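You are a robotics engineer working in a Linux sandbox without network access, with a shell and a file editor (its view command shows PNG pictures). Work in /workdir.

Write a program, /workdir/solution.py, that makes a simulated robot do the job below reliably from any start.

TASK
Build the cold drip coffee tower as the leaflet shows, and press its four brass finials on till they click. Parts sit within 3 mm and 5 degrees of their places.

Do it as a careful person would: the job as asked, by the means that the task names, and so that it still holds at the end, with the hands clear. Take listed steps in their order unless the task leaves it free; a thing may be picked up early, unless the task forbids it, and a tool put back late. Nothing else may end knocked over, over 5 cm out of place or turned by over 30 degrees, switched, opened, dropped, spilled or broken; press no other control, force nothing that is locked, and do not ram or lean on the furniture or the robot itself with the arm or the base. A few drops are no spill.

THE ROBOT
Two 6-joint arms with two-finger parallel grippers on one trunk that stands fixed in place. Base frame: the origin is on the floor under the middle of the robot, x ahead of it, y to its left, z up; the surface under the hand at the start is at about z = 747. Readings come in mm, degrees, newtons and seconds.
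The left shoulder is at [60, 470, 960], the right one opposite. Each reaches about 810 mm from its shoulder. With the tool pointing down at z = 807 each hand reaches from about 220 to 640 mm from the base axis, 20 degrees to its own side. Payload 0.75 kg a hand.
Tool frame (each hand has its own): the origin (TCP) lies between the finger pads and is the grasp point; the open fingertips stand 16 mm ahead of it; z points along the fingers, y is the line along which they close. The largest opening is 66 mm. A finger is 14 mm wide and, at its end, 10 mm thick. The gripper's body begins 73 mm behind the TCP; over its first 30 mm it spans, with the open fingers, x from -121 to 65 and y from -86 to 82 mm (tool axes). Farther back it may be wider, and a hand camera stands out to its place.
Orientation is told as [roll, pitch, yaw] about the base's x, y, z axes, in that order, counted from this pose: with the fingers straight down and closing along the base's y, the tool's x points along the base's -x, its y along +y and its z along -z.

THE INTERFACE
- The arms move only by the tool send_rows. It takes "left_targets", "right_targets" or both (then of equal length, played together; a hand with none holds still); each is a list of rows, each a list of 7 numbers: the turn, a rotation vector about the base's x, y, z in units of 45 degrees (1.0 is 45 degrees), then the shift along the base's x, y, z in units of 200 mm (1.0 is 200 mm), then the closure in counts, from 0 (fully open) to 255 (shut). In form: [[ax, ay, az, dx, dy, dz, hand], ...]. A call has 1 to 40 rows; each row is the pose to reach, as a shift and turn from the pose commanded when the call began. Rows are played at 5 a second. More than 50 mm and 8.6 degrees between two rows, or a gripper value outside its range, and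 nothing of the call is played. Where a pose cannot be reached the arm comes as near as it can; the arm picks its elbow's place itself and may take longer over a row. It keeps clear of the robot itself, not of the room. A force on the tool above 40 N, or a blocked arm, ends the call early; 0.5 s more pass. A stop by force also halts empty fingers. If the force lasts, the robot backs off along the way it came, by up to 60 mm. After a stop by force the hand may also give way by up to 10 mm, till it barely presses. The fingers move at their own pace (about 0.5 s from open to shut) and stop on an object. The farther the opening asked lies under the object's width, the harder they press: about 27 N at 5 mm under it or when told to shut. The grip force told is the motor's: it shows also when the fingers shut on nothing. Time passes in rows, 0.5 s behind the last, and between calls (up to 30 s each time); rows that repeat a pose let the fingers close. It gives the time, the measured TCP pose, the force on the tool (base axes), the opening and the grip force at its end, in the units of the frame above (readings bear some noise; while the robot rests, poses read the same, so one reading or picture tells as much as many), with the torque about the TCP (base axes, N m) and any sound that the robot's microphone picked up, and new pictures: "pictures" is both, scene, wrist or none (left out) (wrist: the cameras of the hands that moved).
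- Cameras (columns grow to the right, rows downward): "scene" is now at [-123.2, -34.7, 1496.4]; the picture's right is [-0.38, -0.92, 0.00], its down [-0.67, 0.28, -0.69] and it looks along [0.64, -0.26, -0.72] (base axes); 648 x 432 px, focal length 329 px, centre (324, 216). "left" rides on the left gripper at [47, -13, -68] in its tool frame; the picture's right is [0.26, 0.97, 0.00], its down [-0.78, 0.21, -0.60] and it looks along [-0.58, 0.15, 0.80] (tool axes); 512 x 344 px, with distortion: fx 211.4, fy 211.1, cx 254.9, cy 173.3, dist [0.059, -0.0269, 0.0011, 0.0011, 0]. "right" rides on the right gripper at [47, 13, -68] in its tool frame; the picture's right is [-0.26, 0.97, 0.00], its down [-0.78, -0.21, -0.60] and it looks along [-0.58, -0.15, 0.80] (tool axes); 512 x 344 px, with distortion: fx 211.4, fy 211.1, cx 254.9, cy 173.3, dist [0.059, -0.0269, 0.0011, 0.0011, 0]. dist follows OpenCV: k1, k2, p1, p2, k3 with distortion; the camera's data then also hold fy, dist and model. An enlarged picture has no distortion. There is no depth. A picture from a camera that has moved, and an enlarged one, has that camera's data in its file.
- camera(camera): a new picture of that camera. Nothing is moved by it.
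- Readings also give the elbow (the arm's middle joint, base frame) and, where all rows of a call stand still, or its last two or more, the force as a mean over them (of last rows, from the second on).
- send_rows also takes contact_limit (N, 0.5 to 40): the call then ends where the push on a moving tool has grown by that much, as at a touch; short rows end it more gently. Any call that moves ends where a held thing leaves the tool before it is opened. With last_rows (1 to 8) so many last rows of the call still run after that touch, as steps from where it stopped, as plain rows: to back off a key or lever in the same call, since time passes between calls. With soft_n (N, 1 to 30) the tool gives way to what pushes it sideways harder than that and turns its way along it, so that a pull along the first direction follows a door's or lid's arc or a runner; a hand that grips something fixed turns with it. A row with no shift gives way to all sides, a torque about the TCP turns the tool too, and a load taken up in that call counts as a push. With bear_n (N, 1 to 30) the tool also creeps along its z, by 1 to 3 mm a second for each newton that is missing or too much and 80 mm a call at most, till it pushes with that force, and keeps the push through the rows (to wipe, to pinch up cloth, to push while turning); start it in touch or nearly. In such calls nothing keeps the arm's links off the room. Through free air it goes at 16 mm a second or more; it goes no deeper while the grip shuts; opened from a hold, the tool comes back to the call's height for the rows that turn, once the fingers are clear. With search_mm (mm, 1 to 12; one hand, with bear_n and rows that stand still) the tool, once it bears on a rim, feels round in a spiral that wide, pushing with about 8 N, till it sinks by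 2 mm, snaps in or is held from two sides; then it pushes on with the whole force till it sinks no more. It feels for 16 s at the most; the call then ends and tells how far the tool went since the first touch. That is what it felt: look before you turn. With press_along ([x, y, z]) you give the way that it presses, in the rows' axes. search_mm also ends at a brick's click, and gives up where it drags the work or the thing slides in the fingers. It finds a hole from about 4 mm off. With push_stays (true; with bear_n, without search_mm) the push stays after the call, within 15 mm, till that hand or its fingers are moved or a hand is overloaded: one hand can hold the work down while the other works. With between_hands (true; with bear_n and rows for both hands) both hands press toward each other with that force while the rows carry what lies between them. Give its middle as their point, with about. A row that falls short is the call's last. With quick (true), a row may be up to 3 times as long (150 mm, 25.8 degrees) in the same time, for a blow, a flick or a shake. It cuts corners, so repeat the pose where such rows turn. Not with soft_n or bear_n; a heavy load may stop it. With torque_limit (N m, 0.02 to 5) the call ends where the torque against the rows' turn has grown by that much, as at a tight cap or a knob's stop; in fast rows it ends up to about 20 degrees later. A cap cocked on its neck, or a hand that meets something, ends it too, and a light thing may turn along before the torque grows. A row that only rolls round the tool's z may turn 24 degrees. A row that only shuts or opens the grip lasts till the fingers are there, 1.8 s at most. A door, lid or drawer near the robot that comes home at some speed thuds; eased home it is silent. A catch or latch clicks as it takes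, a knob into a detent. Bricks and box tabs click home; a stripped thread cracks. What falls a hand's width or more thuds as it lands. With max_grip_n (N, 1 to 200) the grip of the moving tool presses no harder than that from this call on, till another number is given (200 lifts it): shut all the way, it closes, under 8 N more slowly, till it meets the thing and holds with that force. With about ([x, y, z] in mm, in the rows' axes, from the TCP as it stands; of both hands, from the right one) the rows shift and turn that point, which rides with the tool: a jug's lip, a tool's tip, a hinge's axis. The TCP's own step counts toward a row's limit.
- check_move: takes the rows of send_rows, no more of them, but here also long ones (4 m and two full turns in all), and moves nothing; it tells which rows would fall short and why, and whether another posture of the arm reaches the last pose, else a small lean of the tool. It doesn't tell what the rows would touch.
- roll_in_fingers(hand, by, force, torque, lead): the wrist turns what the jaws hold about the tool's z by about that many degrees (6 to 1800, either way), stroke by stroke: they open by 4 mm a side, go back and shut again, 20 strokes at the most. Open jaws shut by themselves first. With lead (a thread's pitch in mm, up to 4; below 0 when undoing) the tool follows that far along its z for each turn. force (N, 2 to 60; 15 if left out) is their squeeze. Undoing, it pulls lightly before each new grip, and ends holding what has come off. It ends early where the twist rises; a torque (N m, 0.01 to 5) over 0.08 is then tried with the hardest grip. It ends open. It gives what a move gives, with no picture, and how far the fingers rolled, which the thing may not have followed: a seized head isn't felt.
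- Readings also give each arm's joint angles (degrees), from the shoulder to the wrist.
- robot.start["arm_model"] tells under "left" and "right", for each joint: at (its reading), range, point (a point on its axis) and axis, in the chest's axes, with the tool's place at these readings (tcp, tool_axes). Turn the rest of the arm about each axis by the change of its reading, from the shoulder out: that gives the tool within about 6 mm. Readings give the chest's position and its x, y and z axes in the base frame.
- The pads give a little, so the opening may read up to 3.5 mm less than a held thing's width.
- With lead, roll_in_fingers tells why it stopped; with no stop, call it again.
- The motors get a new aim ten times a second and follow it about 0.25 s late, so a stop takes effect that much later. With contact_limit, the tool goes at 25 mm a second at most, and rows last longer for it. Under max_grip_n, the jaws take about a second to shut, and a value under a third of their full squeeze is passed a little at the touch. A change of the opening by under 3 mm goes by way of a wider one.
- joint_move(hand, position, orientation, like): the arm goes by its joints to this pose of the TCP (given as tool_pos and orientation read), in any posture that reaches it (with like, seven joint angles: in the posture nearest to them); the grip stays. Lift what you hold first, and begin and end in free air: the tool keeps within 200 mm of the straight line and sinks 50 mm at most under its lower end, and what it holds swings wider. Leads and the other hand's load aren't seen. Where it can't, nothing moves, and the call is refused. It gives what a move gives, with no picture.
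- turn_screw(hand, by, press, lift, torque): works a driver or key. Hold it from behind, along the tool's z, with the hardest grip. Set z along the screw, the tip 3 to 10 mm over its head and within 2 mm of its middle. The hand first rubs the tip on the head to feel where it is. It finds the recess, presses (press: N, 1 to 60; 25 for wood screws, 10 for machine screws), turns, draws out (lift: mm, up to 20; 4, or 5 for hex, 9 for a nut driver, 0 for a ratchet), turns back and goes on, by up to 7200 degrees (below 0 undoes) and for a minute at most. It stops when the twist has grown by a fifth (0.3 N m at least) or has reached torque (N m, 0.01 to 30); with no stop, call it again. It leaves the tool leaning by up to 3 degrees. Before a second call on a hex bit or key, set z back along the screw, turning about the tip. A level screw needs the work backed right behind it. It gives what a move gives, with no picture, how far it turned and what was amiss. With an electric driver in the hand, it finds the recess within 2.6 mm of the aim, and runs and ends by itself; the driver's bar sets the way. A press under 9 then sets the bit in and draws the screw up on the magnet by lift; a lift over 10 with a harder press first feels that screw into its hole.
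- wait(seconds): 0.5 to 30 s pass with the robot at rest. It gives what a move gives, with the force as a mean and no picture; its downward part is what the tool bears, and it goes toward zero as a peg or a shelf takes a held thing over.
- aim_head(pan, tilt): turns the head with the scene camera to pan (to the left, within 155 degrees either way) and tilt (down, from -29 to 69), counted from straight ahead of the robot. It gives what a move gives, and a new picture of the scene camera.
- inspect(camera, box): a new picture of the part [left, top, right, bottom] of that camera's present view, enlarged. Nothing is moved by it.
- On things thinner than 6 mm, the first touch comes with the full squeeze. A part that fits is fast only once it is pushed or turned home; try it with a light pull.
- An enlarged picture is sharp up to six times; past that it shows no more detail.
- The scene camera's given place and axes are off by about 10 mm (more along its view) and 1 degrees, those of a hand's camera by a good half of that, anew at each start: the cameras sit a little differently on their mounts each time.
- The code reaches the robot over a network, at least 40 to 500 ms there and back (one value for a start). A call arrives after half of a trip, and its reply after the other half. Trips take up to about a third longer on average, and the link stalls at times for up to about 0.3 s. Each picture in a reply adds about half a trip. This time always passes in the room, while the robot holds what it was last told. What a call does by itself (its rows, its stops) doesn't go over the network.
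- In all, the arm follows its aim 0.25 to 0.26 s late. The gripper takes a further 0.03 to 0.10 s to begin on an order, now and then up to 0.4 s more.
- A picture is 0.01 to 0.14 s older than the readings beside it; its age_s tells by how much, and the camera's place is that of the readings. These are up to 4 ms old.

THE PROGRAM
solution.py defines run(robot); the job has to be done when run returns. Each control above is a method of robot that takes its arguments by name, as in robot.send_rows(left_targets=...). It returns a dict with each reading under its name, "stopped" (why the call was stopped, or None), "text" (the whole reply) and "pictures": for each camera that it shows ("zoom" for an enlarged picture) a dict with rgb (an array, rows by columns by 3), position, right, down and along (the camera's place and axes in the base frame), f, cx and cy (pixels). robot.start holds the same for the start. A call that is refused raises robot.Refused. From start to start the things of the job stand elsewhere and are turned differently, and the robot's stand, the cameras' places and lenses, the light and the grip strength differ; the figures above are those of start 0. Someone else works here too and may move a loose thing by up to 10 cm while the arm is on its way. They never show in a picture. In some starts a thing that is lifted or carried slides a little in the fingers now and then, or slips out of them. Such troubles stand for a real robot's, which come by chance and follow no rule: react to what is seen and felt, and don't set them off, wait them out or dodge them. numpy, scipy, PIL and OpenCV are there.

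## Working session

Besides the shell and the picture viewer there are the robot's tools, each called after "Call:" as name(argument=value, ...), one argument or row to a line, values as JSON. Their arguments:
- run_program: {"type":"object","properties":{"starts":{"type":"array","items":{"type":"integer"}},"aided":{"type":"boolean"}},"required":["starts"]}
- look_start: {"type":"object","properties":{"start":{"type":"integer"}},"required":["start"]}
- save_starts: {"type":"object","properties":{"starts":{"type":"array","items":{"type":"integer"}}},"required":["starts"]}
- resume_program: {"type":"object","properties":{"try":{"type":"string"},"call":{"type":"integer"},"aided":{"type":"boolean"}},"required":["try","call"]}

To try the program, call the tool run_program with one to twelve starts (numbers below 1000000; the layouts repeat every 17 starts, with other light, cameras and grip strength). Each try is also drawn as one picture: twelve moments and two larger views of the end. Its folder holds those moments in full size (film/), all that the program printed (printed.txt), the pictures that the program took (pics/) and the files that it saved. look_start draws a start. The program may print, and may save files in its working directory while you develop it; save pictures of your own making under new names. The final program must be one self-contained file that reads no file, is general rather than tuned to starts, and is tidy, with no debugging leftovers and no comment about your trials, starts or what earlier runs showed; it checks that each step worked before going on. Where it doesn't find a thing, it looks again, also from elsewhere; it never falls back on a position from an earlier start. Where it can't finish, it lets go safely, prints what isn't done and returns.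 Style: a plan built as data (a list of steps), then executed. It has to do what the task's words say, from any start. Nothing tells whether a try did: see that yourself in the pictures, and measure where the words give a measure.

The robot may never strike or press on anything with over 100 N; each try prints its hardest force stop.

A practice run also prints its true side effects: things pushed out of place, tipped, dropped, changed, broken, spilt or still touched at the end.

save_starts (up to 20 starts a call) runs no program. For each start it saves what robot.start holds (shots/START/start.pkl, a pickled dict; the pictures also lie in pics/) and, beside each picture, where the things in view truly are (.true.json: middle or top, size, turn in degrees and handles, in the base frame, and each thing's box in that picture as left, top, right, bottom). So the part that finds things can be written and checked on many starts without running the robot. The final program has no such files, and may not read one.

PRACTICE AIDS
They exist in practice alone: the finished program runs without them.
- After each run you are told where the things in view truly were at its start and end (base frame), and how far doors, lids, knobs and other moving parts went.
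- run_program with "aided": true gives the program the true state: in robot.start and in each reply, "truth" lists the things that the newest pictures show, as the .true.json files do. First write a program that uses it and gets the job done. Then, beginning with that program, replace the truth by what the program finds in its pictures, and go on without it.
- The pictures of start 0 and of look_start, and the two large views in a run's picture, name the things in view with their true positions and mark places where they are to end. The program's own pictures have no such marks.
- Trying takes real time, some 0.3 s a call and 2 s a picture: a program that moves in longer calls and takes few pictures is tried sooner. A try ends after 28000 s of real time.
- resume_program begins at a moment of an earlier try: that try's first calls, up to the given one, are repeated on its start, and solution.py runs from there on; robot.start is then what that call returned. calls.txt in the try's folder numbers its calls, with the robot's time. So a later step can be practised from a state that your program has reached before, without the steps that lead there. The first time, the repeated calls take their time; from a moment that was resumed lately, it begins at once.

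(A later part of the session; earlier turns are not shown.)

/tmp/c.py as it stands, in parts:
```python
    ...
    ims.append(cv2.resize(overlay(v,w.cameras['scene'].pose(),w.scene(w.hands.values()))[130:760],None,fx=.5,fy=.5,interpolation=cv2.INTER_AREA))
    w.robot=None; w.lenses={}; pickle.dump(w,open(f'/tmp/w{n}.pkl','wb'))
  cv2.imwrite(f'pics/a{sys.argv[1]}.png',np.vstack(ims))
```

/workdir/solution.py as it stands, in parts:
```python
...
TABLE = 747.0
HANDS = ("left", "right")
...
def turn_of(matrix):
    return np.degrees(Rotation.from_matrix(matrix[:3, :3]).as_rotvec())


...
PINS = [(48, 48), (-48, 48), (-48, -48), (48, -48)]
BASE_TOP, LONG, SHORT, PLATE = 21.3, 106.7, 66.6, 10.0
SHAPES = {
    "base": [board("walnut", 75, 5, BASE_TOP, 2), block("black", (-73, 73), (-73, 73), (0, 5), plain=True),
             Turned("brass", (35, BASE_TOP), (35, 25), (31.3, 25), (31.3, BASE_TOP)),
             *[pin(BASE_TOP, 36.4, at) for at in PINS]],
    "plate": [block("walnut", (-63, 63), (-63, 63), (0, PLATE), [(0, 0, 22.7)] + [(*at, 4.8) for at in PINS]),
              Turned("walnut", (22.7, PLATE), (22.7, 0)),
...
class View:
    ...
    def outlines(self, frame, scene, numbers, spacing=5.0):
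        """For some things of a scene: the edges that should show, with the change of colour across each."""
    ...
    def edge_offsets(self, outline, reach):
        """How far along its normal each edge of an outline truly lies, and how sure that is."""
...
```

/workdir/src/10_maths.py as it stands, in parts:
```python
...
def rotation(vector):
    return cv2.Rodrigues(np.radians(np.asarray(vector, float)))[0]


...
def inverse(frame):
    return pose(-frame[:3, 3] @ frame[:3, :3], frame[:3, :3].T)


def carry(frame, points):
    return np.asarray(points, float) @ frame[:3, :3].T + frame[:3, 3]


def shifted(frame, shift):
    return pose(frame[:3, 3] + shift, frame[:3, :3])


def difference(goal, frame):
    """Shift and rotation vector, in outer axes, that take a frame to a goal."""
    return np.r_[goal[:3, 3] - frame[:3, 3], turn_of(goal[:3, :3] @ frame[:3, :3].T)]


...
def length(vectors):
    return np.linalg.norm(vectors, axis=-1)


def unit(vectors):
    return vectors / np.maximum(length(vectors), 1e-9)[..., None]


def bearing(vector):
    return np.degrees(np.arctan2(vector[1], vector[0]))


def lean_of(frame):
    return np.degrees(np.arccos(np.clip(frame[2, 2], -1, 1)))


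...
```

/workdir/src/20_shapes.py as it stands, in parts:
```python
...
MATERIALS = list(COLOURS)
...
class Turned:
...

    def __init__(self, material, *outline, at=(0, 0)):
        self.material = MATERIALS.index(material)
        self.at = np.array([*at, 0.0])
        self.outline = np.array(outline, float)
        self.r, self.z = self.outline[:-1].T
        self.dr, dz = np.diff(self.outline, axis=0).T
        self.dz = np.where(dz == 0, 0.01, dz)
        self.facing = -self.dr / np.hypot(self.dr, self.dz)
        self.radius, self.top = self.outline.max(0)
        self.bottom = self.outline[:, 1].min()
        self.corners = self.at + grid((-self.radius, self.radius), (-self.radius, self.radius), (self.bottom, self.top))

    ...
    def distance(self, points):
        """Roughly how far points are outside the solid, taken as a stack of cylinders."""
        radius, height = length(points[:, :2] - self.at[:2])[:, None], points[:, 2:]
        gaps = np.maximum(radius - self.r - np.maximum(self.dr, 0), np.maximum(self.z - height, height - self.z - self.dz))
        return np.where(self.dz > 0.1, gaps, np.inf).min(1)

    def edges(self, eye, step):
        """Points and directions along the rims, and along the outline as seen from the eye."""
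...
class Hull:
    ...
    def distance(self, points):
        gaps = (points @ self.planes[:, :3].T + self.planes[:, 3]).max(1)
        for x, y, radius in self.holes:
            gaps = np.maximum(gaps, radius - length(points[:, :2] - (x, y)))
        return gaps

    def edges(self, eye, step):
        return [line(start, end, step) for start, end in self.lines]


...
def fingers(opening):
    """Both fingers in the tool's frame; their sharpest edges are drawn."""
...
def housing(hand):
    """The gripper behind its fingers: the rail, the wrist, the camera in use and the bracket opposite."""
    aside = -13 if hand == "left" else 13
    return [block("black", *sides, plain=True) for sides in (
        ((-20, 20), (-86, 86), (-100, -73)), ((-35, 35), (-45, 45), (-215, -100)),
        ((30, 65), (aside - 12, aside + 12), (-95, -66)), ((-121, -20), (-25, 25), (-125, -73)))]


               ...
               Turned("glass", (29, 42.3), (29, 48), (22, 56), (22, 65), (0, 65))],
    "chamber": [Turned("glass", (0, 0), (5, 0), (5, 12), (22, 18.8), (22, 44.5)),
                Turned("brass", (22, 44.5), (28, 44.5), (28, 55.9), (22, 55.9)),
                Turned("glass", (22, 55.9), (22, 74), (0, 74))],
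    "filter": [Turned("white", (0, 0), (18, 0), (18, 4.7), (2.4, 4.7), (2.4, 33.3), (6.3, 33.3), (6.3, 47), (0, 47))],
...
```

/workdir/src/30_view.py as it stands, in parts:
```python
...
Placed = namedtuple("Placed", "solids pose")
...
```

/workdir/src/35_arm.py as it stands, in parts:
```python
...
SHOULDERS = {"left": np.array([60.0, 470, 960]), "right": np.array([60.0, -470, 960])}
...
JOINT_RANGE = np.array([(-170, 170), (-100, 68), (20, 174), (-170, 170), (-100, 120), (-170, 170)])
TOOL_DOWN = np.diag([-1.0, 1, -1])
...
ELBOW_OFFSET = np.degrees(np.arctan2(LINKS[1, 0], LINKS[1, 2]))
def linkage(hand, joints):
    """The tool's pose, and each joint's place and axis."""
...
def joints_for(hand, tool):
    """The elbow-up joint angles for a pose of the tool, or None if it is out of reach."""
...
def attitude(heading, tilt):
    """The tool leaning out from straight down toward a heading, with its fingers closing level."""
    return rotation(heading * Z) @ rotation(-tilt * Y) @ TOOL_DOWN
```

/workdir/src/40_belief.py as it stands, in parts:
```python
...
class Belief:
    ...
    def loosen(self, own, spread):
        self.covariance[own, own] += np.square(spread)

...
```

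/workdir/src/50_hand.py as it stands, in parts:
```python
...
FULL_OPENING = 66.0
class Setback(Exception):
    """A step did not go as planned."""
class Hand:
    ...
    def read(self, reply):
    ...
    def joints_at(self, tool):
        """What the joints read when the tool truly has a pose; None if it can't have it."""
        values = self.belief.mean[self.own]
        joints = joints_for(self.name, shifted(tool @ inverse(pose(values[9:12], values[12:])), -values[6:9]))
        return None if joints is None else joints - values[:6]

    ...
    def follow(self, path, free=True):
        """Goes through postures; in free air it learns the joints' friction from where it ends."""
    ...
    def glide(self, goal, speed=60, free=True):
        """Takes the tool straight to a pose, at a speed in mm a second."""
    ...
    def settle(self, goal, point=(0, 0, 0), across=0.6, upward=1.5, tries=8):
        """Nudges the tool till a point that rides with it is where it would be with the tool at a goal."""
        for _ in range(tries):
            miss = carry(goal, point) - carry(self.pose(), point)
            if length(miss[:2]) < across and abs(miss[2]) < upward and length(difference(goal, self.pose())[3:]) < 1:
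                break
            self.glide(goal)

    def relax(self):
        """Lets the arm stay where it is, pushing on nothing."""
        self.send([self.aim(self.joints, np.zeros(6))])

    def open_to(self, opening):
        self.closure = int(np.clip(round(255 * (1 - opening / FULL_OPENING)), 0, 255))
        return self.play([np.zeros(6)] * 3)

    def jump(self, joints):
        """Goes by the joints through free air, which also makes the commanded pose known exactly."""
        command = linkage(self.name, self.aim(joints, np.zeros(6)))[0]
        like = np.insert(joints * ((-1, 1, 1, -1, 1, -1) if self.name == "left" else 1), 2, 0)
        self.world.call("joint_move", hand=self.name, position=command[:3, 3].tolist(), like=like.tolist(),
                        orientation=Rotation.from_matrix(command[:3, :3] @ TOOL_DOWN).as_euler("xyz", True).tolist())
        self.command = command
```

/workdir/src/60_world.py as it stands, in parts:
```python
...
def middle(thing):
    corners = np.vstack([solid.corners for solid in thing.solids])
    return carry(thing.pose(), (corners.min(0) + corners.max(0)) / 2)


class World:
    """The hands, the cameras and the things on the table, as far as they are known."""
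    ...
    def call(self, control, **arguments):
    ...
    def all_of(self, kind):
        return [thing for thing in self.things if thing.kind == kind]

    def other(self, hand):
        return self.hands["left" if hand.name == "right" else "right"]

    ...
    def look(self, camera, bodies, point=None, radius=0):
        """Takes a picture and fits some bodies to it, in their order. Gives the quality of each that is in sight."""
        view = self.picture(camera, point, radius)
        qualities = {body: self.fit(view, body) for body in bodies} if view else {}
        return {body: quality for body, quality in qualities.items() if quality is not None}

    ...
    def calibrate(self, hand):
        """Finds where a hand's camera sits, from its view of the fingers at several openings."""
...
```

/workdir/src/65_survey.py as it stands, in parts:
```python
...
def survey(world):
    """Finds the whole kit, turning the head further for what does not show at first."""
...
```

```bash
cd /workdir; cat > src/70_planner.py <<'E'
# ---------------------------------------------------------------- choosing grasps and paths

# A way to hold a part: its width there, the place on the part (height, and aside from its axis),
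# how far ahead of the tool's point the fingers take it, and how little it is liked.
Grip = namedtuple("Grip", "width height aside ahead cost")
GRIPS = {
    "carafe": [Grip(58, 30, 0, 6, 0), Grip(44, 61, 0, 12, 2)],
    "long pillar": [Grip(17, 80, 0, 6, 0), Grip(17, 60, 0, 6, 0.3), Grip(17, 91, 0, 8, 0.5), Grip(19, 103, 0, 10, 1.5)],
    "short pillar": [Grip(17, 46, 0, 6, 0), Grip(17, 53, 0, 9, 0.5), Grip(19, 63, 0, 10, 1.5)],
    "plate": [Grip(42, 5, side, 7, 0) for side in (-42, 42)],
    "chamber": [Grip(44, 66, 0, 9, 0), Grip(56, 52, 0, 12, 1.5)],
    "filter": [Grip(12.6, 41, 0, 10, 0), Grip(12.6, 44, 0, 12.5, 1)],
    "finial": [Grip(17.4, 8, 0, 11, 0), Grip(17.4, 9, 0, 12.5, 0.5)],
    "jar": [Grip(58, 76, 0, 6, 0), Grip(58, 84, 0, 8, 0.5)],
    "lid": [Grip(22, 21, 0, 11, 0), Grip(22, 22, 0, 12.5, 0.5)],
    "needle": [Grip(17, 101, 0, 9, 0)],
}
PAD_X = 3.5
Stance = namedtuple("Stance", "cost frame joints")
Move = namedtuple("Move", "cost hand part grip grasp seat")


def skin(solids, step):
    """Points spread over some solids."""
    points = []
    for solid in solids:
        if isinstance(solid, Turned):
            points += [edge for edge, _ in solid.edges(1e3 * X, step)]
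        else:
            points += [np.linspace(a, b, int(length(a - b) / step) + 2) for a, b in itertools.combinations(solid.corners, 2)]
    points = np.vstack(points)
    return points[np.unique(np.round(points / step * 1.5), axis=0, return_index=True)[1]]


@functools.lru_cache(maxsize=None)
def gripper_skin(hand, opening):
    """Points on a gripper, and the room that each of them needs."""
    solids = fingers(opening)
    points = np.vstack([solids[0].corners, solids[2].corners, skin(solids, 8), skin(housing(hand), 18)])
    return points, np.interp(points[:, 2], (-200, -66, -45, 0), (15, 7, 3, 0.7))


def room(points, scene):
    """How far each point is from the table and from all that stands in a scene, up to 40 mm."""
    gaps = np.minimum(points[:, 2] - TABLE, 40)
    for solids, frame in scene:
        local = carry(inverse(frame), points)
        low, high = local.min(0) - 40, local.max(0) + 40
        for solid in solids:
            least, most = solid.corners.min(0), solid.corners.max(0)
            if (least < high).all() and (most > low).all():
                near = ((local > least - 40) & (local < most + 40)).all(1)
                gaps[near] = np.minimum(gaps[near], solid.distance(local[near]))
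    return gaps


def arm_points(hand, joints, points, needs):
    """Where some points of the tool and the forearm are in a posture, with the room that they need."""
    elbow, _, wrist = linkage(hand.name, joints)[1][2:5]
    return np.vstack([carry(hand.pose(joints=joints), points), np.linspace(elbow, wrist, 8)]), np.r_[needs, [38] * 8]


def grasp_of(grip, tilt):
    """The tool's pose in the frame of a part that it holds."""
    return pose((0, grip.aside, grip.height), attitude(0, tilt)) @ pose((-PAD_X, 0, -grip.ahead))


def jaw_for(grip):
    return min(grip.width + 16, FULL_OPENING)


def strain(hand, joints):
    """How awkward a posture is: stretched out, twisted, or with a straight wrist."""
    if joints is None or (joints < JOINT_RANGE[:, 0] + 3).any() or (joints > JOINT_RANGE[:, 1] - 3).any():
        return np.inf
    bend, twist, pitch, roll = joints[2] - ELBOW_OFFSET, *np.abs(joints[3:])
    if bend < 10 or twist > 75 or pitch < 8:
        return np.inf
    return (22 / bend) ** 3 + (twist / 55) ** 4 + (16 / pitch) ** 3 + (roll / 120) ** 2


def stances(hand, kind, frame, grasp, rise):
    """The ways to have the tool at a part and to rise from there, over the part's like-looking turns."""
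    found = []
    for spin in range(0, 360, 90 if kind == "plate" else 10):
        spun = frame @ pose(turn=spin * Z)
        joints = hand.joints_at(spun @ grasp)
        if strain(hand, joints) < np.inf:
            raised = hand.joints_at(shifted(spun @ grasp, rise * Z))
            if strain(hand, raised) < np.inf and raised[4] * joints[4] > 0:
                found.append(Stance(0.7 * strain(hand, joints) + 0.3 * strain(hand, raised), spun, joints))
    return sorted(found, key=lambda stance: stance.cost)


def roomiest(hand, options, jaw, scene, bound=np.inf):
    """The best of some stances, counting how near the open gripper comes to anything."""
    best = Stance(bound, None, None)
    points, needs = gripper_skin(hand.name, jaw)
    tips = np.r_[points[:, 2] > -20, [False] * 8]
    for stance in options:
        if stance.cost < best.cost:
            places, needed = arm_points(hand, stance.joints, points, needs)
            spare = room(places, scene) - needed
            cost = stance.cost + 2 * np.exp(-spare[tips].min() / 2) + 4 * np.exp(-spare[~tips].min() / 6)
            if spare.min() > 0 and cost < best.cost:
                best = stance._replace(cost=cost)
    return best


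def plan_move(world, parts, seat_for, rise):
    """The best hand, part and grasp for taking one of some parts to the seat that suits that hand."""
    options, scene = [], world.scene(world.hands.values())
    kind = parts[0].kind
    for hand in world.hands.values():
        seat = seat_for(hand)
        for grip, tilt in itertools.product(GRIPS[kind], range(0, 80, 7)):
            grasp = grasp_of(grip, tilt)
            puts = stances(hand, kind, seat.pose(), grasp, rise)
            for part in parts if puts else ():
                picks = stances(hand, kind, part.pose(), grasp, 60)
                if picks:
                    liking = grip.cost + ((tilt - 20) / 35) ** 2
                    options.append((liking, picks, puts, Move(np.inf, hand, part, grip, grasp, seat)))
    best = Move(np.inf, *[None] * 5)
    for liking, picks, puts, move in sorted(options, key=lambda option: option[0] + option[1][0].cost + option[2][0].cost):
        jaw = jaw_for(move.grip)
        pick = roomiest(move.hand, picks, jaw, scene, best.cost - liking - puts[0].cost)
        if pick.frame is not None:
            after = world.scene([*world.hands.values(), move.part]) + [Placed(move.part.solids, move.seat.pose())]
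            put = roomiest(move.hand, puts, jaw, after, best.cost - liking - pick.cost)
            if put.frame is not None:
                grasp = inverse(move.part.pose()) @ pick.frame @ move.grasp
                best = move._replace(cost=liking + pick.cost + put.cost, grasp=grasp)
    return best if best.hand else None


def raised_to(hand, joints, level):
    """A posture with the tool lifted to a level, drawn toward the shoulder as far as that needs."""
    tool = hand.pose(joints=joints)
    inward = unit((SHOULDERS[hand.name] - tool[:3, 3]) * (1, 1, 0))
    for back in range(0, 200, 20):
        raised = hand.joints_at(shifted(tool, Z * max(level - tool[2, 3], 0) + inward * back))
        if raised is not None and raised[2] > ELBOW_OFFSET + 14 and raised[4] < JOINT_RANGE[4, 1]:
            return raised
    return joints


def route(world, hand, goal):
    """Postures that lead to a goal, only as high as is needed to pass everything with room to spare."""
    points, needs = gripper_skin(hand.name, round(hand.opening))
    if hand.held:
        load = carry(inverse(hand.pose()) @ hand.held.pose(), skin(hand.held.solids, 12))
        points, needs = np.vstack([points, load]), np.r_[needs, np.zeros(len(load))]
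    scene, best = world.scene([hand, hand.held]), (-np.inf, None)
    for level in (0, 880, 930, 980, 1030, 1080, 1140, 1200):
        corners = [hand.joints, raised_to(hand, hand.joints, level), raised_to(hand, goal, level), goal]
        path = [hand.joints]
        for start, end in zip(corners, corners[1:]):
            step = difference(linkage(hand.name, end)[0], linkage(hand.name, start)[0])
            count = max(length(step[:3]) / 30, length(step[3:]) / 7, np.abs(end - start).max() / 8)
            path += list(np.linspace(start, end, int(count + 0.95) + 1)[1:])
        places, needed = zip(*(arm_points(hand, joints, points, needs) for joints in path))
        spare = (room(np.vstack(places), scene).reshape(len(path), -1) - needed)[:, :-8].min(1)
        tools = np.array(places)[:, 0]
        wanted = np.minimum(spare[0] + 0.4 * length((tools - tools[0])[:, :2]), spare[-1] + 0.4 * length((tools - tools[-1])[:, :2]))
        best = max(best, ((spare - np.minimum(wanted, 22)).min(), path[1:] or [goal]), key=lambda option: option[0])
        if best[0] > -1.5:
            break
    return best[1]


def travel(world, hand, tool):
    """Takes the tool through free air to a pose."""
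    goal = hand.joints_at(tool)
    if goal is None:
        raise Setback(f"the {hand.name} arm can't reach that far")
    hand.follow(route(world, hand, goal))
E
cat > src/80_steps.py <<'E'
# ---------------------------------------------------------------- picking and placing

SEATED = [0.5, 0.5, 0.3, 0.7, 0.7, 0.7]
IN_FINGERS = [1.5, 0.5, 1.5, 1.0, 3.0, 1.0]


class Seat:
    """Where a part belongs: on one support or across several, at a point of each."""

    def __init__(self, base, supports, point, sink=0.0):
        self.base, self.supports, self.point, self.sink = base, supports, point, sink

    def pose(self):
        points = np.array([carry(support.pose(), self.point) for support in self.supports])
        spokes = (points - points.mean(0)) @ self.base.pose()[:3, :3] @ (1, 1j, 0)
        yaw = np.angle(-(spokes ** 4).sum(), deg=True) / 4 if len(points) > 1 else 0
        return pose(points.mean(0) - self.sink * Z, self.base.pose()[:3, :3] @ rotation(yaw * Z))


def top_of(thing):
    return max(carry(thing.pose(), solid.corners)[:, 2].max() for solid in thing.solids)


def park(world, hand):
    travel(world, hand, pose((230, 1.06 * SHOULDERS[hand.name][1], 1030), TOOL_DOWN))


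def watch(world, hand, height):
    """Puts an idle hand where it is out of the way and its camera has a side view of the tower."""
    tower = world.all_of("base")[0].pose()[:3, 3]
    outward = unit((SHOULDERS[hand.name] - tower) * (1, 1, 0))
    tool = pose([*(tower + 320 * outward)[:2], max(height + 110, 960)], attitude(bearing(-outward), 28))
    if length(tool[:3, 3] - hand.pose()[:3, 3]) > 30:
        travel(world, hand, tool)
    if hand.closure:
        hand.open_to(FULL_OPENING)


def look_round(world, hand, point, radius=200):
    """A wide look from a hand, which teaches both where its arm is and where the things are."""
    return world.look(hand.name, [hand, *world.near(point, radius)])


def learn_arms(world):
    """Looks at the kit from a few postures of each arm, since the joints' readings are off by degrees."""
    base = world.all_of("base")[0]
    for hand in world.hands.values():
        watch(world, hand, TABLE)
        world.calibrate(hand)
        world.look(hand.name, [base])
        for swing, tilt in ((0, 28), (25, 8), (-25, 40)):
            tool = hand.pose()
            heading = bearing(base.pose()[:3, 3] - SHOULDERS[hand.name])
            travel(world, hand, pose(tool[:3, 3], attitude(heading + swing, tilt)))
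            look_round(world, hand, base.pose()[:3, 3], 330)


def pick(world, move):
    hand, part = move.hand, move.part
    hand.open_to(jaw_for(move.grip))

    def goal(above=0.0):
        return shifted(part.pose() @ move.grasp, above * Z)

    clear = top_of(part) - goal()[2, 3] + 20
    travel(world, hand, goal(clear + 25))
    if look_round(world, hand, middle(part)).get(part, 0) < SEEN:
        raise Setback(f"the {part.kind} is not where it was")
    hand.settle(goal(clear), across=1.0, upward=4)
    if world.look(hand.name, [hand, part]).get(part, 0) < SEEN:
        raise Setback(f"the {part.kind} is not where it was")
    hand.settle(goal(clear), across=1.0, upward=4)
    hand.glide(goal(3), 40)
    world.look(hand.name, [hand, part])
    hand.settle(goal(), across=0.8, upward=0.8, tries=4)
    hand.relax()
    hand.close_on(move.grip.width)
    if abs(hand.opening - move.grip.width + 1.5) > 5:
        raise Setback(f"the fingers shut to {hand.opening} mm on the {part.kind}")
    hand.take(part)
    hand.glide(shifted(hand.pose(), 60 * Z), 50, False)
    world.look(hand.name, [part])


def look_at_seat(world, hand, seat):
    """Compares a held part with its seat, through the cameras of both hands and the head."""
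    part = hand.held
    bodies = [seat.base, *world.near(seat.pose()[:3, 3], 130)]
    bodies = [body for body in dict.fromkeys(bodies) if body is not part] + [part]
    point = (middle(part) + seat.pose()[:3, 3]) / 2
    radius = 35 + max(length(solid.corners - (inverse(part.pose()) @ np.r_[point, 1])[:3]).max() for solid in part.solids)
    views = [world.look(camera, bodies, point, radius) for camera in (world.other(hand).name, "scene")]
    return [seen.get(part, 0) for seen in views + [world.look(hand.name, bodies)]]


def place(world, move, entry):
    hand, part, seat = move.hand, move.part, move.seat
    jaw = jaw_for(move.grip)
    scene = world.scene([*world.hands.values(), part]) + [Placed(part.solids, seat.pose())]
    options = stances(hand, part.kind, seat.pose(), inverse(part.pose()) @ hand.pose(), entry + 20)
    if not options:
        raise Setback(f"the {part.kind} lies badly in the fingers")
    frame = roomiest(hand, options, jaw, scene).frame
    spin = inverse(seat.pose()) @ (options[0].frame if frame is None else frame)

    def goal(above=0.0):
        return shifted(seat.pose() @ spin, above * Z) @ inverse(part.pose()) @ hand.pose()

    def foot():
        return carry(inverse(hand.pose()), part.pose()[:3, 3])

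    travel(world, hand, goal(entry + 20))
    hand.doubt_hold()
    look_at_seat(world, hand, seat)
    hand.settle(goal(entry + 5), foot())
    look_at_seat(world, hand, seat)
    hand.settle(goal(entry + 4), foot(), 0.5, 2.0)
    hand.glide(goal(-3), 25, False)
    for _ in range(2):
        if (part.pose() - seat.pose())[2, 3] > 1:
            hand.glide(goal(-8), 25, False)
    hand.doubt_hold()
    look_at_seat(world, hand, seat)
    hand.relax()
    hand.open_to(jaw)
    hand.held = None
    part.put(inverse(seat.base.pose()) @ seat.pose() @ spin, SEATED, seat.base)
    hand.glide(shifted(hand.pose(), Z * (top_of(part) - hand.pose()[2, 3] + 40)), 60)
    look_round(world, hand, middle(part), 130)
E
cat > src/90_plan.py <<'E'
# ---------------------------------------------------------------- the plan

# A step of the leaflet: the part, what carries it (on each of them, or across them all), the point on that where
# it rests, how far below that point the part's own foot lies, and how far it slides in.
Step = namedtuple("Step", "part count support points sink entry")
PLAN = [
    Step("carafe", 1, "base", [(0, 0, BASE_TOP)], 0, 4),
    Step("long pillar", 4, "base", [(*at, BASE_TOP) for at in PINS], 0, 15.2),
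    Step("plate", 1, "long pillar", [(0, 0, LONG)], 0, 25.5),
    Step("chamber", 1, "plate", [(0, 0, PLATE)], 44.5, 44.5),
    Step("filter", 1, "chamber", [(0, 0, 21)], 0, 53),
    Step("short pillar", 4, "long pillar", [(0, 0, LONG + PLATE)], 0, 15.5),
    Step("plate", 1, "short pillar", [(0, 0, SHORT)], 0, 18.5),
    Step("finial", 4, "short pillar", [(0, 0, SHORT + PLATE)], 0, 8.5),
    Step("jar", 1, "plate", [(0, 0, PLATE)], 34, 34),
    Step("lid", 1, "jar", [(0, 0, 92)], 7, 7),
    Step("needle", 1, "lid", [(0, 0, 26)], 94.5, 94.5),
]


def seats_of(step, built):
    supports = [thing for thing in built if thing.kind == step.support]
    if step.part == "plate":
        return [Seat(built[0], supports, step.points[0])]
    supports = supports[-(step.count // len(step.points)):]
    return [Seat(built[0], [support], point, step.sink) for support in supports for point in step.points]


def run(robot):
    cv2.setNumThreads(1)
    world = World(robot)
    for hand in world.hands.values():
        hand.glide(shifted(hand.pose(), Z * max(10, 1010 - hand.pose()[2, 3])), 150, False)
        hand.jump(joints_for(hand.name, pose((230, 1.06 * SHOULDERS[hand.name][1], 1030), TOOL_DOWN)))
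    survey(world)
    learn_arms(world)
    built = world.all_of("base")
    for step in PLAN:
        seats = seats_of(step, built)
        while seats:
            parts = [thing for thing in world.all_of(step.part) if thing not in built]
            move = plan_move(world, parts, lambda hand: max(
                seats, key=lambda seat: length(seat.pose()[:3, 3] - SHOULDERS[hand.name])), step.entry + 20)
            watch(world, world.other(move.hand), move.seat.pose()[2, 3] + step.sink)
            pick(world, move)
            place(world, move, step.entry)
            built.append(move.part)
            seats.remove(move.seat)
E
python3 - <<'E'
p='/workdir/src/50_hand.py'; s=open(p).read()
s=s.replace('''    def jump(self, joints):''','''    def close_on(self, width):
        """Closes slowly till the fingers meet a part of about that width, then squeezes."""
        openings = [*np.arange(self.opening - 4, width - 6, -4), 0, 0, 0]
        rows = [[0] * 6 + [int(255 * (1 - opening / FULL_OPENING))] for opening in openings]
        self.closure = 255
        self.world.call("send_rows", **{self.name + "_targets": rows})

    def take(self, part):
        """From now on a part rides with the tool."""
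        self.held = part
        part.put(inverse(self.pose()) @ part.pose(), [1.0, 1.0, 0.7, 1.5, 1.5, 1.5], self)

    def doubt_hold(self):
        self.belief.loosen(self.held.own, [1.0, 1.0, 1.5, 1.0, 1.0, 0.5])

    def jump(self, joints):''')
open(p,'w').write(s)
E
cat > /tmp/e.py <<'E'
import sys; NS=list(map(int,sys.argv[1:])); sys.argv=sys.argv[:1]
exec(open('/tmp/c.py').read())
for n in NS:
    w=pickle.load(open(f'/tmp/w{n}.pkl','rb')); built=w.all_of('base'); o=[]; t0=time.time()
    for t in w.things: t.solids=SHAPES[t.kind]
    for step in PLAN:
        seats=seats_of(step,built)
        while seats:
            parts=[t for t in w.all_of(step.part) if t not in built]
            sf=lambda hand: max(seats,key=lambda seat: length(seat.pose()[:3,3]-SHOULDERS[hand.name]))
            m=plan_move(w,parts,sf,step.entry+20)
            if m is None: o.append(step.part[:5]+':NONE'); part,seat=parts[0],seats[0]
            else: part,seat=m.part,m.seat; o.append(f"{step.part[:5]}:{m.hand.name[0]}{180-lean_of(m.grasp):.0f}/{m.grip.height}/{m.cost:.1f}")
            part.put(inverse(built[0].pose())@seat.pose(),SEATED,built[0]); built.append(part); seats.remove(seat)
    print(n,round(time.time()-t0),' '.join(o))
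E
python3 /tmp/e.py 17 19 20 22 > /tmp/o1 2>&1 & python3 /tmp/e.py 23 24 25 26 >/tmp/o2 2>&1; wait; cat /tmp/o1 /tmp/o2
```

```text
17 173 caraf:r0/30/7.0 long :r21/80/6.0 long :r14/80/6.0 long :r14/80/6.0 long :r14/80/6.0 plate:r14/5/6.5 chamb:r21/66/7.8 filte:NONE short:r21/46/6.0 short:r14/46/6.0 short:r14/46/6.0 short:r14/46/6.0 plate:l35/5/8.0 finia:r42/9/8.5 finia:l49/9/9.5 finia:l49/9/8.6 finia:l21/9/8.1 jar:r14/76/6.6 lid:r7/22/7.2 needl:r21/101/6.3
19 75 caraf:r7/30/6.8 long :r28/80/6.1 long :r28/80/6.3 long :r35/80/6.9 long :r42/80/8.8 plate:l21/5/6.7 chamb:l49/66/10.3 filte:NONE short:r28/46/6.2 short:r21/46/6.0 short:r28/46/6.1 short:r35/46/6.5 plate:l28/5/7.6 finia:l49/9/8.6 finia:l42/9/8.3 finia:l28/9/7.9 finia:l14/9/7.4 jar:r21/76/6.7 lid:r14/22/8.1 needl:r35/101/7.5
20 61 caraf:r7/30/6.9 long :r42/80/7.0 long :r49/80/8.6 long :r56/91/10.3 long :NONE plate:l21/5/6.5 chamb:r14/66/7.8 filte:NONE short:r35/46/6.3 short:r35/46/6.4 short:r42/46/6.9 short:r49/53/9.0 plate:l21/5/7.3 finia:r28/9/8.1 finia:l42/9/8.6 finia:l28/9/7.8 finia:l14/9/7.4 jar:r21/76/6.8 lid:r21/22/7.8 needl:r35/101/7.2
22 76 caraf:r42/30/7.9 long :r42/80/6.9 long :r35/80/6.4 long :r28/80/6.3 long :r42/80/7.7 plate:l14/5/6.2 chamb:r28/66/8.4 filte:NONE short:r42/46/7.6 short:r35/46/6.7 short:r28/46/6.2 short:r21/46/6.0 plate:l7/5/6.3 finia:l21/9/7.5 finia:l14/9/7.5 finia:l0/9/7.1 finia:l28/9/7.5 jar:r35/76/8.2 lid:l21/22/7.5 needl:r56/101/7.7
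23 72 caraf:r42/30/8.3 long :r56/91/10.0 long :r35/80/6.8 long :r35/80/6.5 long :r35/80/6.5 plate:l14/5/6.3 chamb:l42/66/8.9 filte:NONE short:r56/53/11.0 short:r42/46/7.1 short:r35/46/6.8 short:r28/46/6.3 plate:l7/5/6.4 finia:l42/9/8.1 finia:l14/9/7.2 finia:l14/9/7.2 finia:l7/9/7.0 jar:r49/76/8.8 lid:r49/22/8.6 needl:r63/101/8.2
24 84 caraf:r14/30/6.8 long :r28/80/6.3 long :r28/80/6.1 long :r21/80/6.1 long :r28/80/6.2 plate:l14/5/6.4 chamb:r21/66/8.1 filte:NONE short:r35/46/7.1 short:r28/46/6.8 short:r14/46/6.2 short:r14/46/6.4 plate:l21/5/6.9 finia:l42/9/8.4 finia:l28/9/7.7 finia:l21/9/7.4 finia:NONE jar:r28/76/7.0 lid:NONE needl:r42/101/7.9
25 77 caraf:r21/30/7.4 long :r42/80/7.4 long :r28/80/6.2 long :r28/80/6.1 long :r21/80/6.1 plate:l14/5/6.4 chamb:r35/66/8.4 filte:NONE short:r49/46/8.4 short:r28/46/6.8 short:r28/46/6.9 short:r14/46/6.3 plate:l21/5/6.4 finia:l42/9/8.3 finia:l14/9/7.6 finia:l7/9/7.3 finia:NONE jar:r35/76/7.9 lid:r49/22/8.5 needl:r56/101/8.1
26 96 caraf:r14/30/7.2 long :r35/80/6.6 long :r28/80/6.1 long :r21/80/6.1 long :r21/80/6.1 plate:l14/5/6.4 chamb:r56/66/13.6 filte:NONE short:r42/46/7.8 short:r28/46/6.3 short:r21/46/6.2 short:r14/46/6.1 plate:l14/5/6.6 finia:l42/9/8.2 finia:l21/9/7.4 finia:l14/9/7.5 finia:l7/9/7.1 jar:r35/76/7.8 lid:r35/22/8.0 needl:r56/101/7.8
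```

```bash
cd /workdir; python3 - <<'E'
p='/workdir/src/20_shapes.py'; s=open(p).read()
s=s.replace('''def __init__(self, material, *outline, at=(0, 0)):
        self.material = MATERIALS.index(material)''','''def __init__(self, material, *outline, at=(0, 0), bore=-np.inf):
        self.material, self.bore = MATERIALS.index(material), bore''')
s=s.replace('''        return np.where(self.dz > 0.1, gaps, np.inf).min(1)''','''        return np.maximum(np.where(self.dz > 0.1, gaps, np.inf).min(1), self.bore - radius[:, 0])''')
s=s.replace('''(22, 18.8), (22, 44.5)),''','''(22, 18.8), (22, 44.5), bore=20),''')
s=s.replace('''(28, 55.9), (22, 55.9)),''','''(28, 55.9), (22, 55.9), bore=20),''')
s=s.replace('''(22, 74), (0, 74))],''','''(22, 74), (0, 74), bore=20)],''')
open(p,'w').write(s)
p='/workdir/src/70_planner.py'; s=open(p).read()
s=s.replace("up to 40 mm","up to 60 mm").replace("TABLE, 40)","TABLE, 60)").replace("- 40","- 60").replace("+ 40","+ 60").replace("[38] * 8","[34] * 8")
open(p,'w').write(s)
E
cat > dbg.py <<'E'

# ================= development logging =================
import os, time, pickle, traceback
np.set_printoptions(precision=1, suppress=True, linewidth=200)
os.makedirs('ov', exist_ok=True)
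_LOG = open('log.txt', 'w'); _S = dict(n=0, k=0, t=0, w=None, fits=[])
def L(*a): print(*a, file=_LOG, flush=True)
_call = World.call
def call(self, control, **k):
    _S['w'] = self
    try: r = _call(self, control, **k)
    except Setback as e: L('REFUSED', e); raise
    _S['n'] += 1; _S['t'] = r.get('t', _S['t'])
    if 'left_tool_pos' in r:
        hs = [h for h in HANDS if h + '_targets' in k or k.get('hand') == h]
        extra = [l for l in r['text'].split('\n') if not l.startswith(('t:', 'left', 'right', 'chest', 'head', 'truth'))]
        L(f"#{_S['n']} t{_S['t']:.0f} {control[:4]}", *[f"{h[0]} x{len(k.get(h + '_targets', []))} p{self.hands[h].pose()[:3, 3]} cmd{(self.hands[h].command[:3,3]-linkage(h,self.hands[h].joints)[0][:3,3])} F{self.hands[h].force} g{self.hands[h].opening} {r[h + '_grasp_force']}" for h in hs], r['stopped'] or '', str(extra)[:200] if extra else '')
    if r.get('truth'): _S['truth'] = r['truth']
    return r
World.call = call
_fit = World.fit
def fit(self, view, body):
    before = inverse(self.cameras[view.camera].pose()) @ body.pose()
    q = _fit(self, view, body)
    if q is not None:
        d = inverse(before) @ inverse(self.cameras[view.camera].pose()) @ body.pose()
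        _S['fits'].append((body, q, length(d[:3, 3]), length(turn_of(d))))
    return q
World.fit = fit
_picture = World.picture
def _flush(self):
    v = _S.pop('view', None)
    if v is not None and _S['fits']:
        k = 2 if v.size[0] < 700 else 1
        im = cv2.resize(v.rgb[:, :, ::-1].clip(0, 255).astype(np.uint8), None, fx=k, fy=k, interpolation=cv2.INTER_CUBIC)
        B = self.bodies(); fr = self.cameras[v.camera].pose()
        for o in v.outlines(fr, self.scene(), [B.index(f[0]) for f in _S['fits'] if f[0] in B], 8).values():
            off, wt = v.edge_offsets(o, 2)
            for p, a, b in zip(o.pixels, off, wt): cv2.circle(im, tuple(int(x) for x in ((p + .5) * k - .5) * 16), 22, (0, 255, 0) if b > .3 and abs(a) < 1 else (0, 0, 255), -1, cv2.LINE_AA, 4)
        cv2.imwrite(f"ov/{_S['vn']:04d}_{v.camera}.jpg", im, [1, 88])
        L(f"  [{_S['vn']}] {v.camera} f{v.focal[0]:.0f}:", ' '.join(f"{getattr(b, 'kind', 'hand')[:5].strip()} {q:.2f}/{d:.1f}/{a:.1f}" for b, q, d, a in _S['fits']))
    _S['fits'] = []
def picture(self, *a):
    _flush(self); v = _picture(self, *a)
    if v is not None: _S['view'], _S['vn'] = v, _S['n']
    return v
World.picture = picture
_look = World.look
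def look(self, *a):
    r = _look(self, *a); _flush(self); return r
World.look = look
def _wrap(name, info=lambda *a: ''):
    f = globals()[name]
    def g(*a, **k):
        L(f">> {name} {info(*a)} (cpu {time.process_time():.0f})")
        try: return f(*a, **k)
        except Setback as e: L('!! Setback in', name, e); raise
    globals()[name] = g
def _snap(w):
    rb, ln = w.robot, w.lenses
    w.robot = None; w.lenses = {k: v for k, v in ln.items()}
    for v in ln.values(): v.blurred = {}
    try: pickle.dump(_plain(w), open(f"state_{_S['n']:04d}.pkl", 'wb'))
    except Exception as e: L('snap failed', e)
    w.robot = rb
    return ''
def _plain(w):
    B = w.bodies() + list(w.cameras.values()); ix = lambda b: None if b is None else B.index(b)
    return dict(mean=w.belief.mean, cov=w.belief.covariance.astype(np.float32), things=[(t.kind, t.local, t.own, ix(t.parent), t.pose()) for t in w.things],
                hands={n: dict(joints=h.joints, command=h.command, leads=h.leads, closure=h.closure, opening=h.opening, held=ix(h.held), own=h.own) for n, h in w.hands.items()},
                cameras={n: (c.local, c.own) for n, c in w.cameras.items()})
_wrap('pick', lambda w, m: f"{m.part.kind} {m.hand.name} tilt {180 - lean_of(m.grasp):.0f} h {m.grip.height} cost {m.cost:.1f} at {m.part.pose()[:3, 3]}" + _snap(w))
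_wrap('place', lambda w, m, *a: f"{m.part.kind} seat {m.seat.pose()[:3, 3]}")
_las = look_at_seat
def look_at_seat(world, hand, seat):
    r = _las(world, hand, seat); p = hand.held.pose()
    L(f"  == part-seat {(p - seat.pose())[:3, 3]} lean {lean_of(p):.1f} hold-corr {world.belief.mean[hand.held.own]}"); return r
_run = run
def run(robot):
    try: _run(robot)
    except Exception: print(traceback.format_exc()[-700:]); L(traceback.format_exc())
    w = _S['w']; _snap(w); print('calls', _S['n'], 't', _S['t'], 'cpu', round(time.process_time()))
    for h in w.hands.values(): L(h.name, 'offsets', w.belief.mean[h.own[:9]], 'leads', h.leads.round(2).tolist())
E
cat > build.sh <<'E'
#!/bin/bash
# build.sh [extra files]: dev build; build.sh final: clean build
cd /workdir
if [ "$1" = final ]; then cat src/[0-9]*.py > solution.py; else cat src/[0-9]*.py dbg.py "$@" > solution.py; fi
python3 -m py_compile solution.py && wc -l solution.py
E
chmod +x build.sh; echo 'PLAN = PLAN[:3]' > /tmp/x.py; ./build.sh /tmp/x.py
```

```text
1431 solution.py
```

Call:
run_program(
  starts=[17,22],
)

```text
start 17: the program ran to its end; ended at 393 s after 246 calls; force stops 0; side effects: none; picture: runs/013_start17/film.png
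truly, at the start (base frame, mm): tower base middle [418.0, -111.0, 765.0], turned 102.0 degrees; long pillar middle [614.0, -304.0, 823.0], turned -90.0 degrees; short pillar middle [562.0, -305.0, 799.0], turned -90.0 degrees; long pillar middle [614.0, -354.0, 823.0], turned -90.0 degrees; short pillar middle [562.0, -355.0, 799.0], turned -90.0 degrees; long pillar middle [614.0, -404.0, 823.0], turned -90.0 degrees; short pillar middle [562.0, -405.0, 799.0], turned -90.0 degrees; long pillar middle [615.0, -454.0, 823.0], turned -90.0 degrees; short pillar middle [563.0, -455.0, 799.0], turned -90.0 degrees; square wooden plate middle [385.0, 72.0, 766.0], turned -88.0 degrees; square wooden plate middle [545.0, 78.0, 766.0], turned -88.0 degrees; small glass carafe middle [298.0, -554.0, 779.0], turned 147.0 degrees; coffee chamber middle [592.0, -178.0, 784.0], turned -43.0 degrees; white filter middle [325.0, -326.0, 770.0], turned 116.0 degrees; blue water jar middle [454.0, -379.0, 819.0], turned -95.0 degrees; wooden jar lid middle [471.0, -534.0, 760.0], turned 165.0 degrees
truly, at the end (base frame, mm): tower base middle [418.0, -111.0, 765.0], turned 102.0 degrees; long pillar middle [381.0, -169.0, 833.0], turned -68.0 degrees; short pillar middle [562.0, -305.0, 799.0], turned -90.0 degrees; long pillar middle [360.0, -75.0, 833.0], turned -69.0 degrees; short pillar middle [562.0, -355.0, 799.0], turned -90.0 degrees; long pillar middle [475.0, -148.0, 833.0], turned -78.0 degrees; short pillar middle [562.0, -405.0, 799.0], turned -90.0 degrees; long pillar middle [454.0, -55.0, 833.0], turned -69.0 degrees; short pillar middle [562.0, -455.0, 799.0], turned -90.0 degrees; square wooden plate middle [418.0, -111.0, 878.0], turned -168.0 degrees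; square wooden plate middle [545.0, 78.0, 766.0], turned -88.0 degrees; small glass carafe middle [417.0, -111.0, 799.0], turned -170.0 degrees; coffee chamber middle [592.0, -178.0, 784.0], turned -43.0 degrees; white filter middle [325.0, -326.0, 770.0], turned 116.0 degrees; blue water jar middle [454.0, -379.0, 819.0], turned -95.0 degrees; wooden jar lid middle [471.0, -534.0, 760.0], turned 165.0 degrees
calls 246 t 392.2 cpu 109

start 22: the program ran to its end; ended at 414 s after 278 calls; force stops 0; side effects: none; picture: runs/013_start22/film.png
truly, at the start (base frame, mm): tower base middle [424.0, 62.0, 765.0], turned 36.0 degrees; long pillar middle [635.0, -50.0, 823.0], turned -85.0 degrees; short pillar middle [583.0, -55.0, 799.0], turned -85.0 degrees; long pillar middle [639.0, -100.0, 823.0], turned -85.0 degrees; short pillar middle [588.0, -105.0, 799.0], turned -85.0 degrees; long pillar middle [644.0, -150.0, 823.0], turned -85.0 degrees; short pillar middle [592.0, -154.0, 799.0], turned -85.0 degrees; long pillar middle [649.0, -200.0, 823.0], turned -85.0 degrees; short pillar middle [597.0, -204.0, 799.0], turned -85.0 degrees; square wooden plate middle [408.0, 306.0, 766.0], turned -89.0 degrees; square wooden plate middle [568.0, 310.0, 766.0], turned -89.0 degrees; small glass carafe middle [311.0, -323.0, 779.0], turned 59.0 degrees; coffee chamber middle [555.0, -319.0, 784.0], turned -176.0 degrees; white filter middle [347.0, -242.0, 770.0], turned -97.0 degrees; blue water jar middle [444.0, -206.0, 819.0], turned -95.0 degrees; wooden jar lid middle [316.0, -139.0, 760.0], turned -97.0 degrees
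truly, at the end (base frame, mm): tower base middle [424.0, 63.0, 765.0], turned 36.0 degrees; long pillar middle [413.0, -5.0, 833.0], turned -56.0 degrees; short pillar middle [584.0, -55.0, 799.0], turned -85.0 degrees; long pillar middle [357.0, 73.0, 833.0], turned -64.0 degrees; short pillar middle [588.0, -105.0, 799.0], turned -85.0 degrees; long pillar middle [491.0, 52.0, 833.0], turned -64.0 degrees; short pillar middle [592.0, -154.0, 799.0], turned -85.0 degrees; long pillar middle [434.0, 130.0, 833.0], turned -53.0 degrees; short pillar middle [597.0, -204.0, 799.0], turned -85.0 degrees; square wooden plate middle [408.0, 306.0, 766.0], turned -89.0 degrees; square wooden plate middle [425.0, 62.0, 878.0], turned -144.0 degrees; small glass carafe middle [424.0, 64.0, 799.0], turned 85.0 degrees; coffee chamber middle [555.0, -319.0, 784.0], turned -176.0 degrees; white filter middle [347.0, -242.0, 770.0], turned -97.0 degrees; blue water jar middle [444.0, -206.0, 819.0], turned -95.0 degrees; wooden jar lid middle [316.0, -139.0, 760.0], turned -97.0 degrees
calls 278 t 413.9 cpu 88
```

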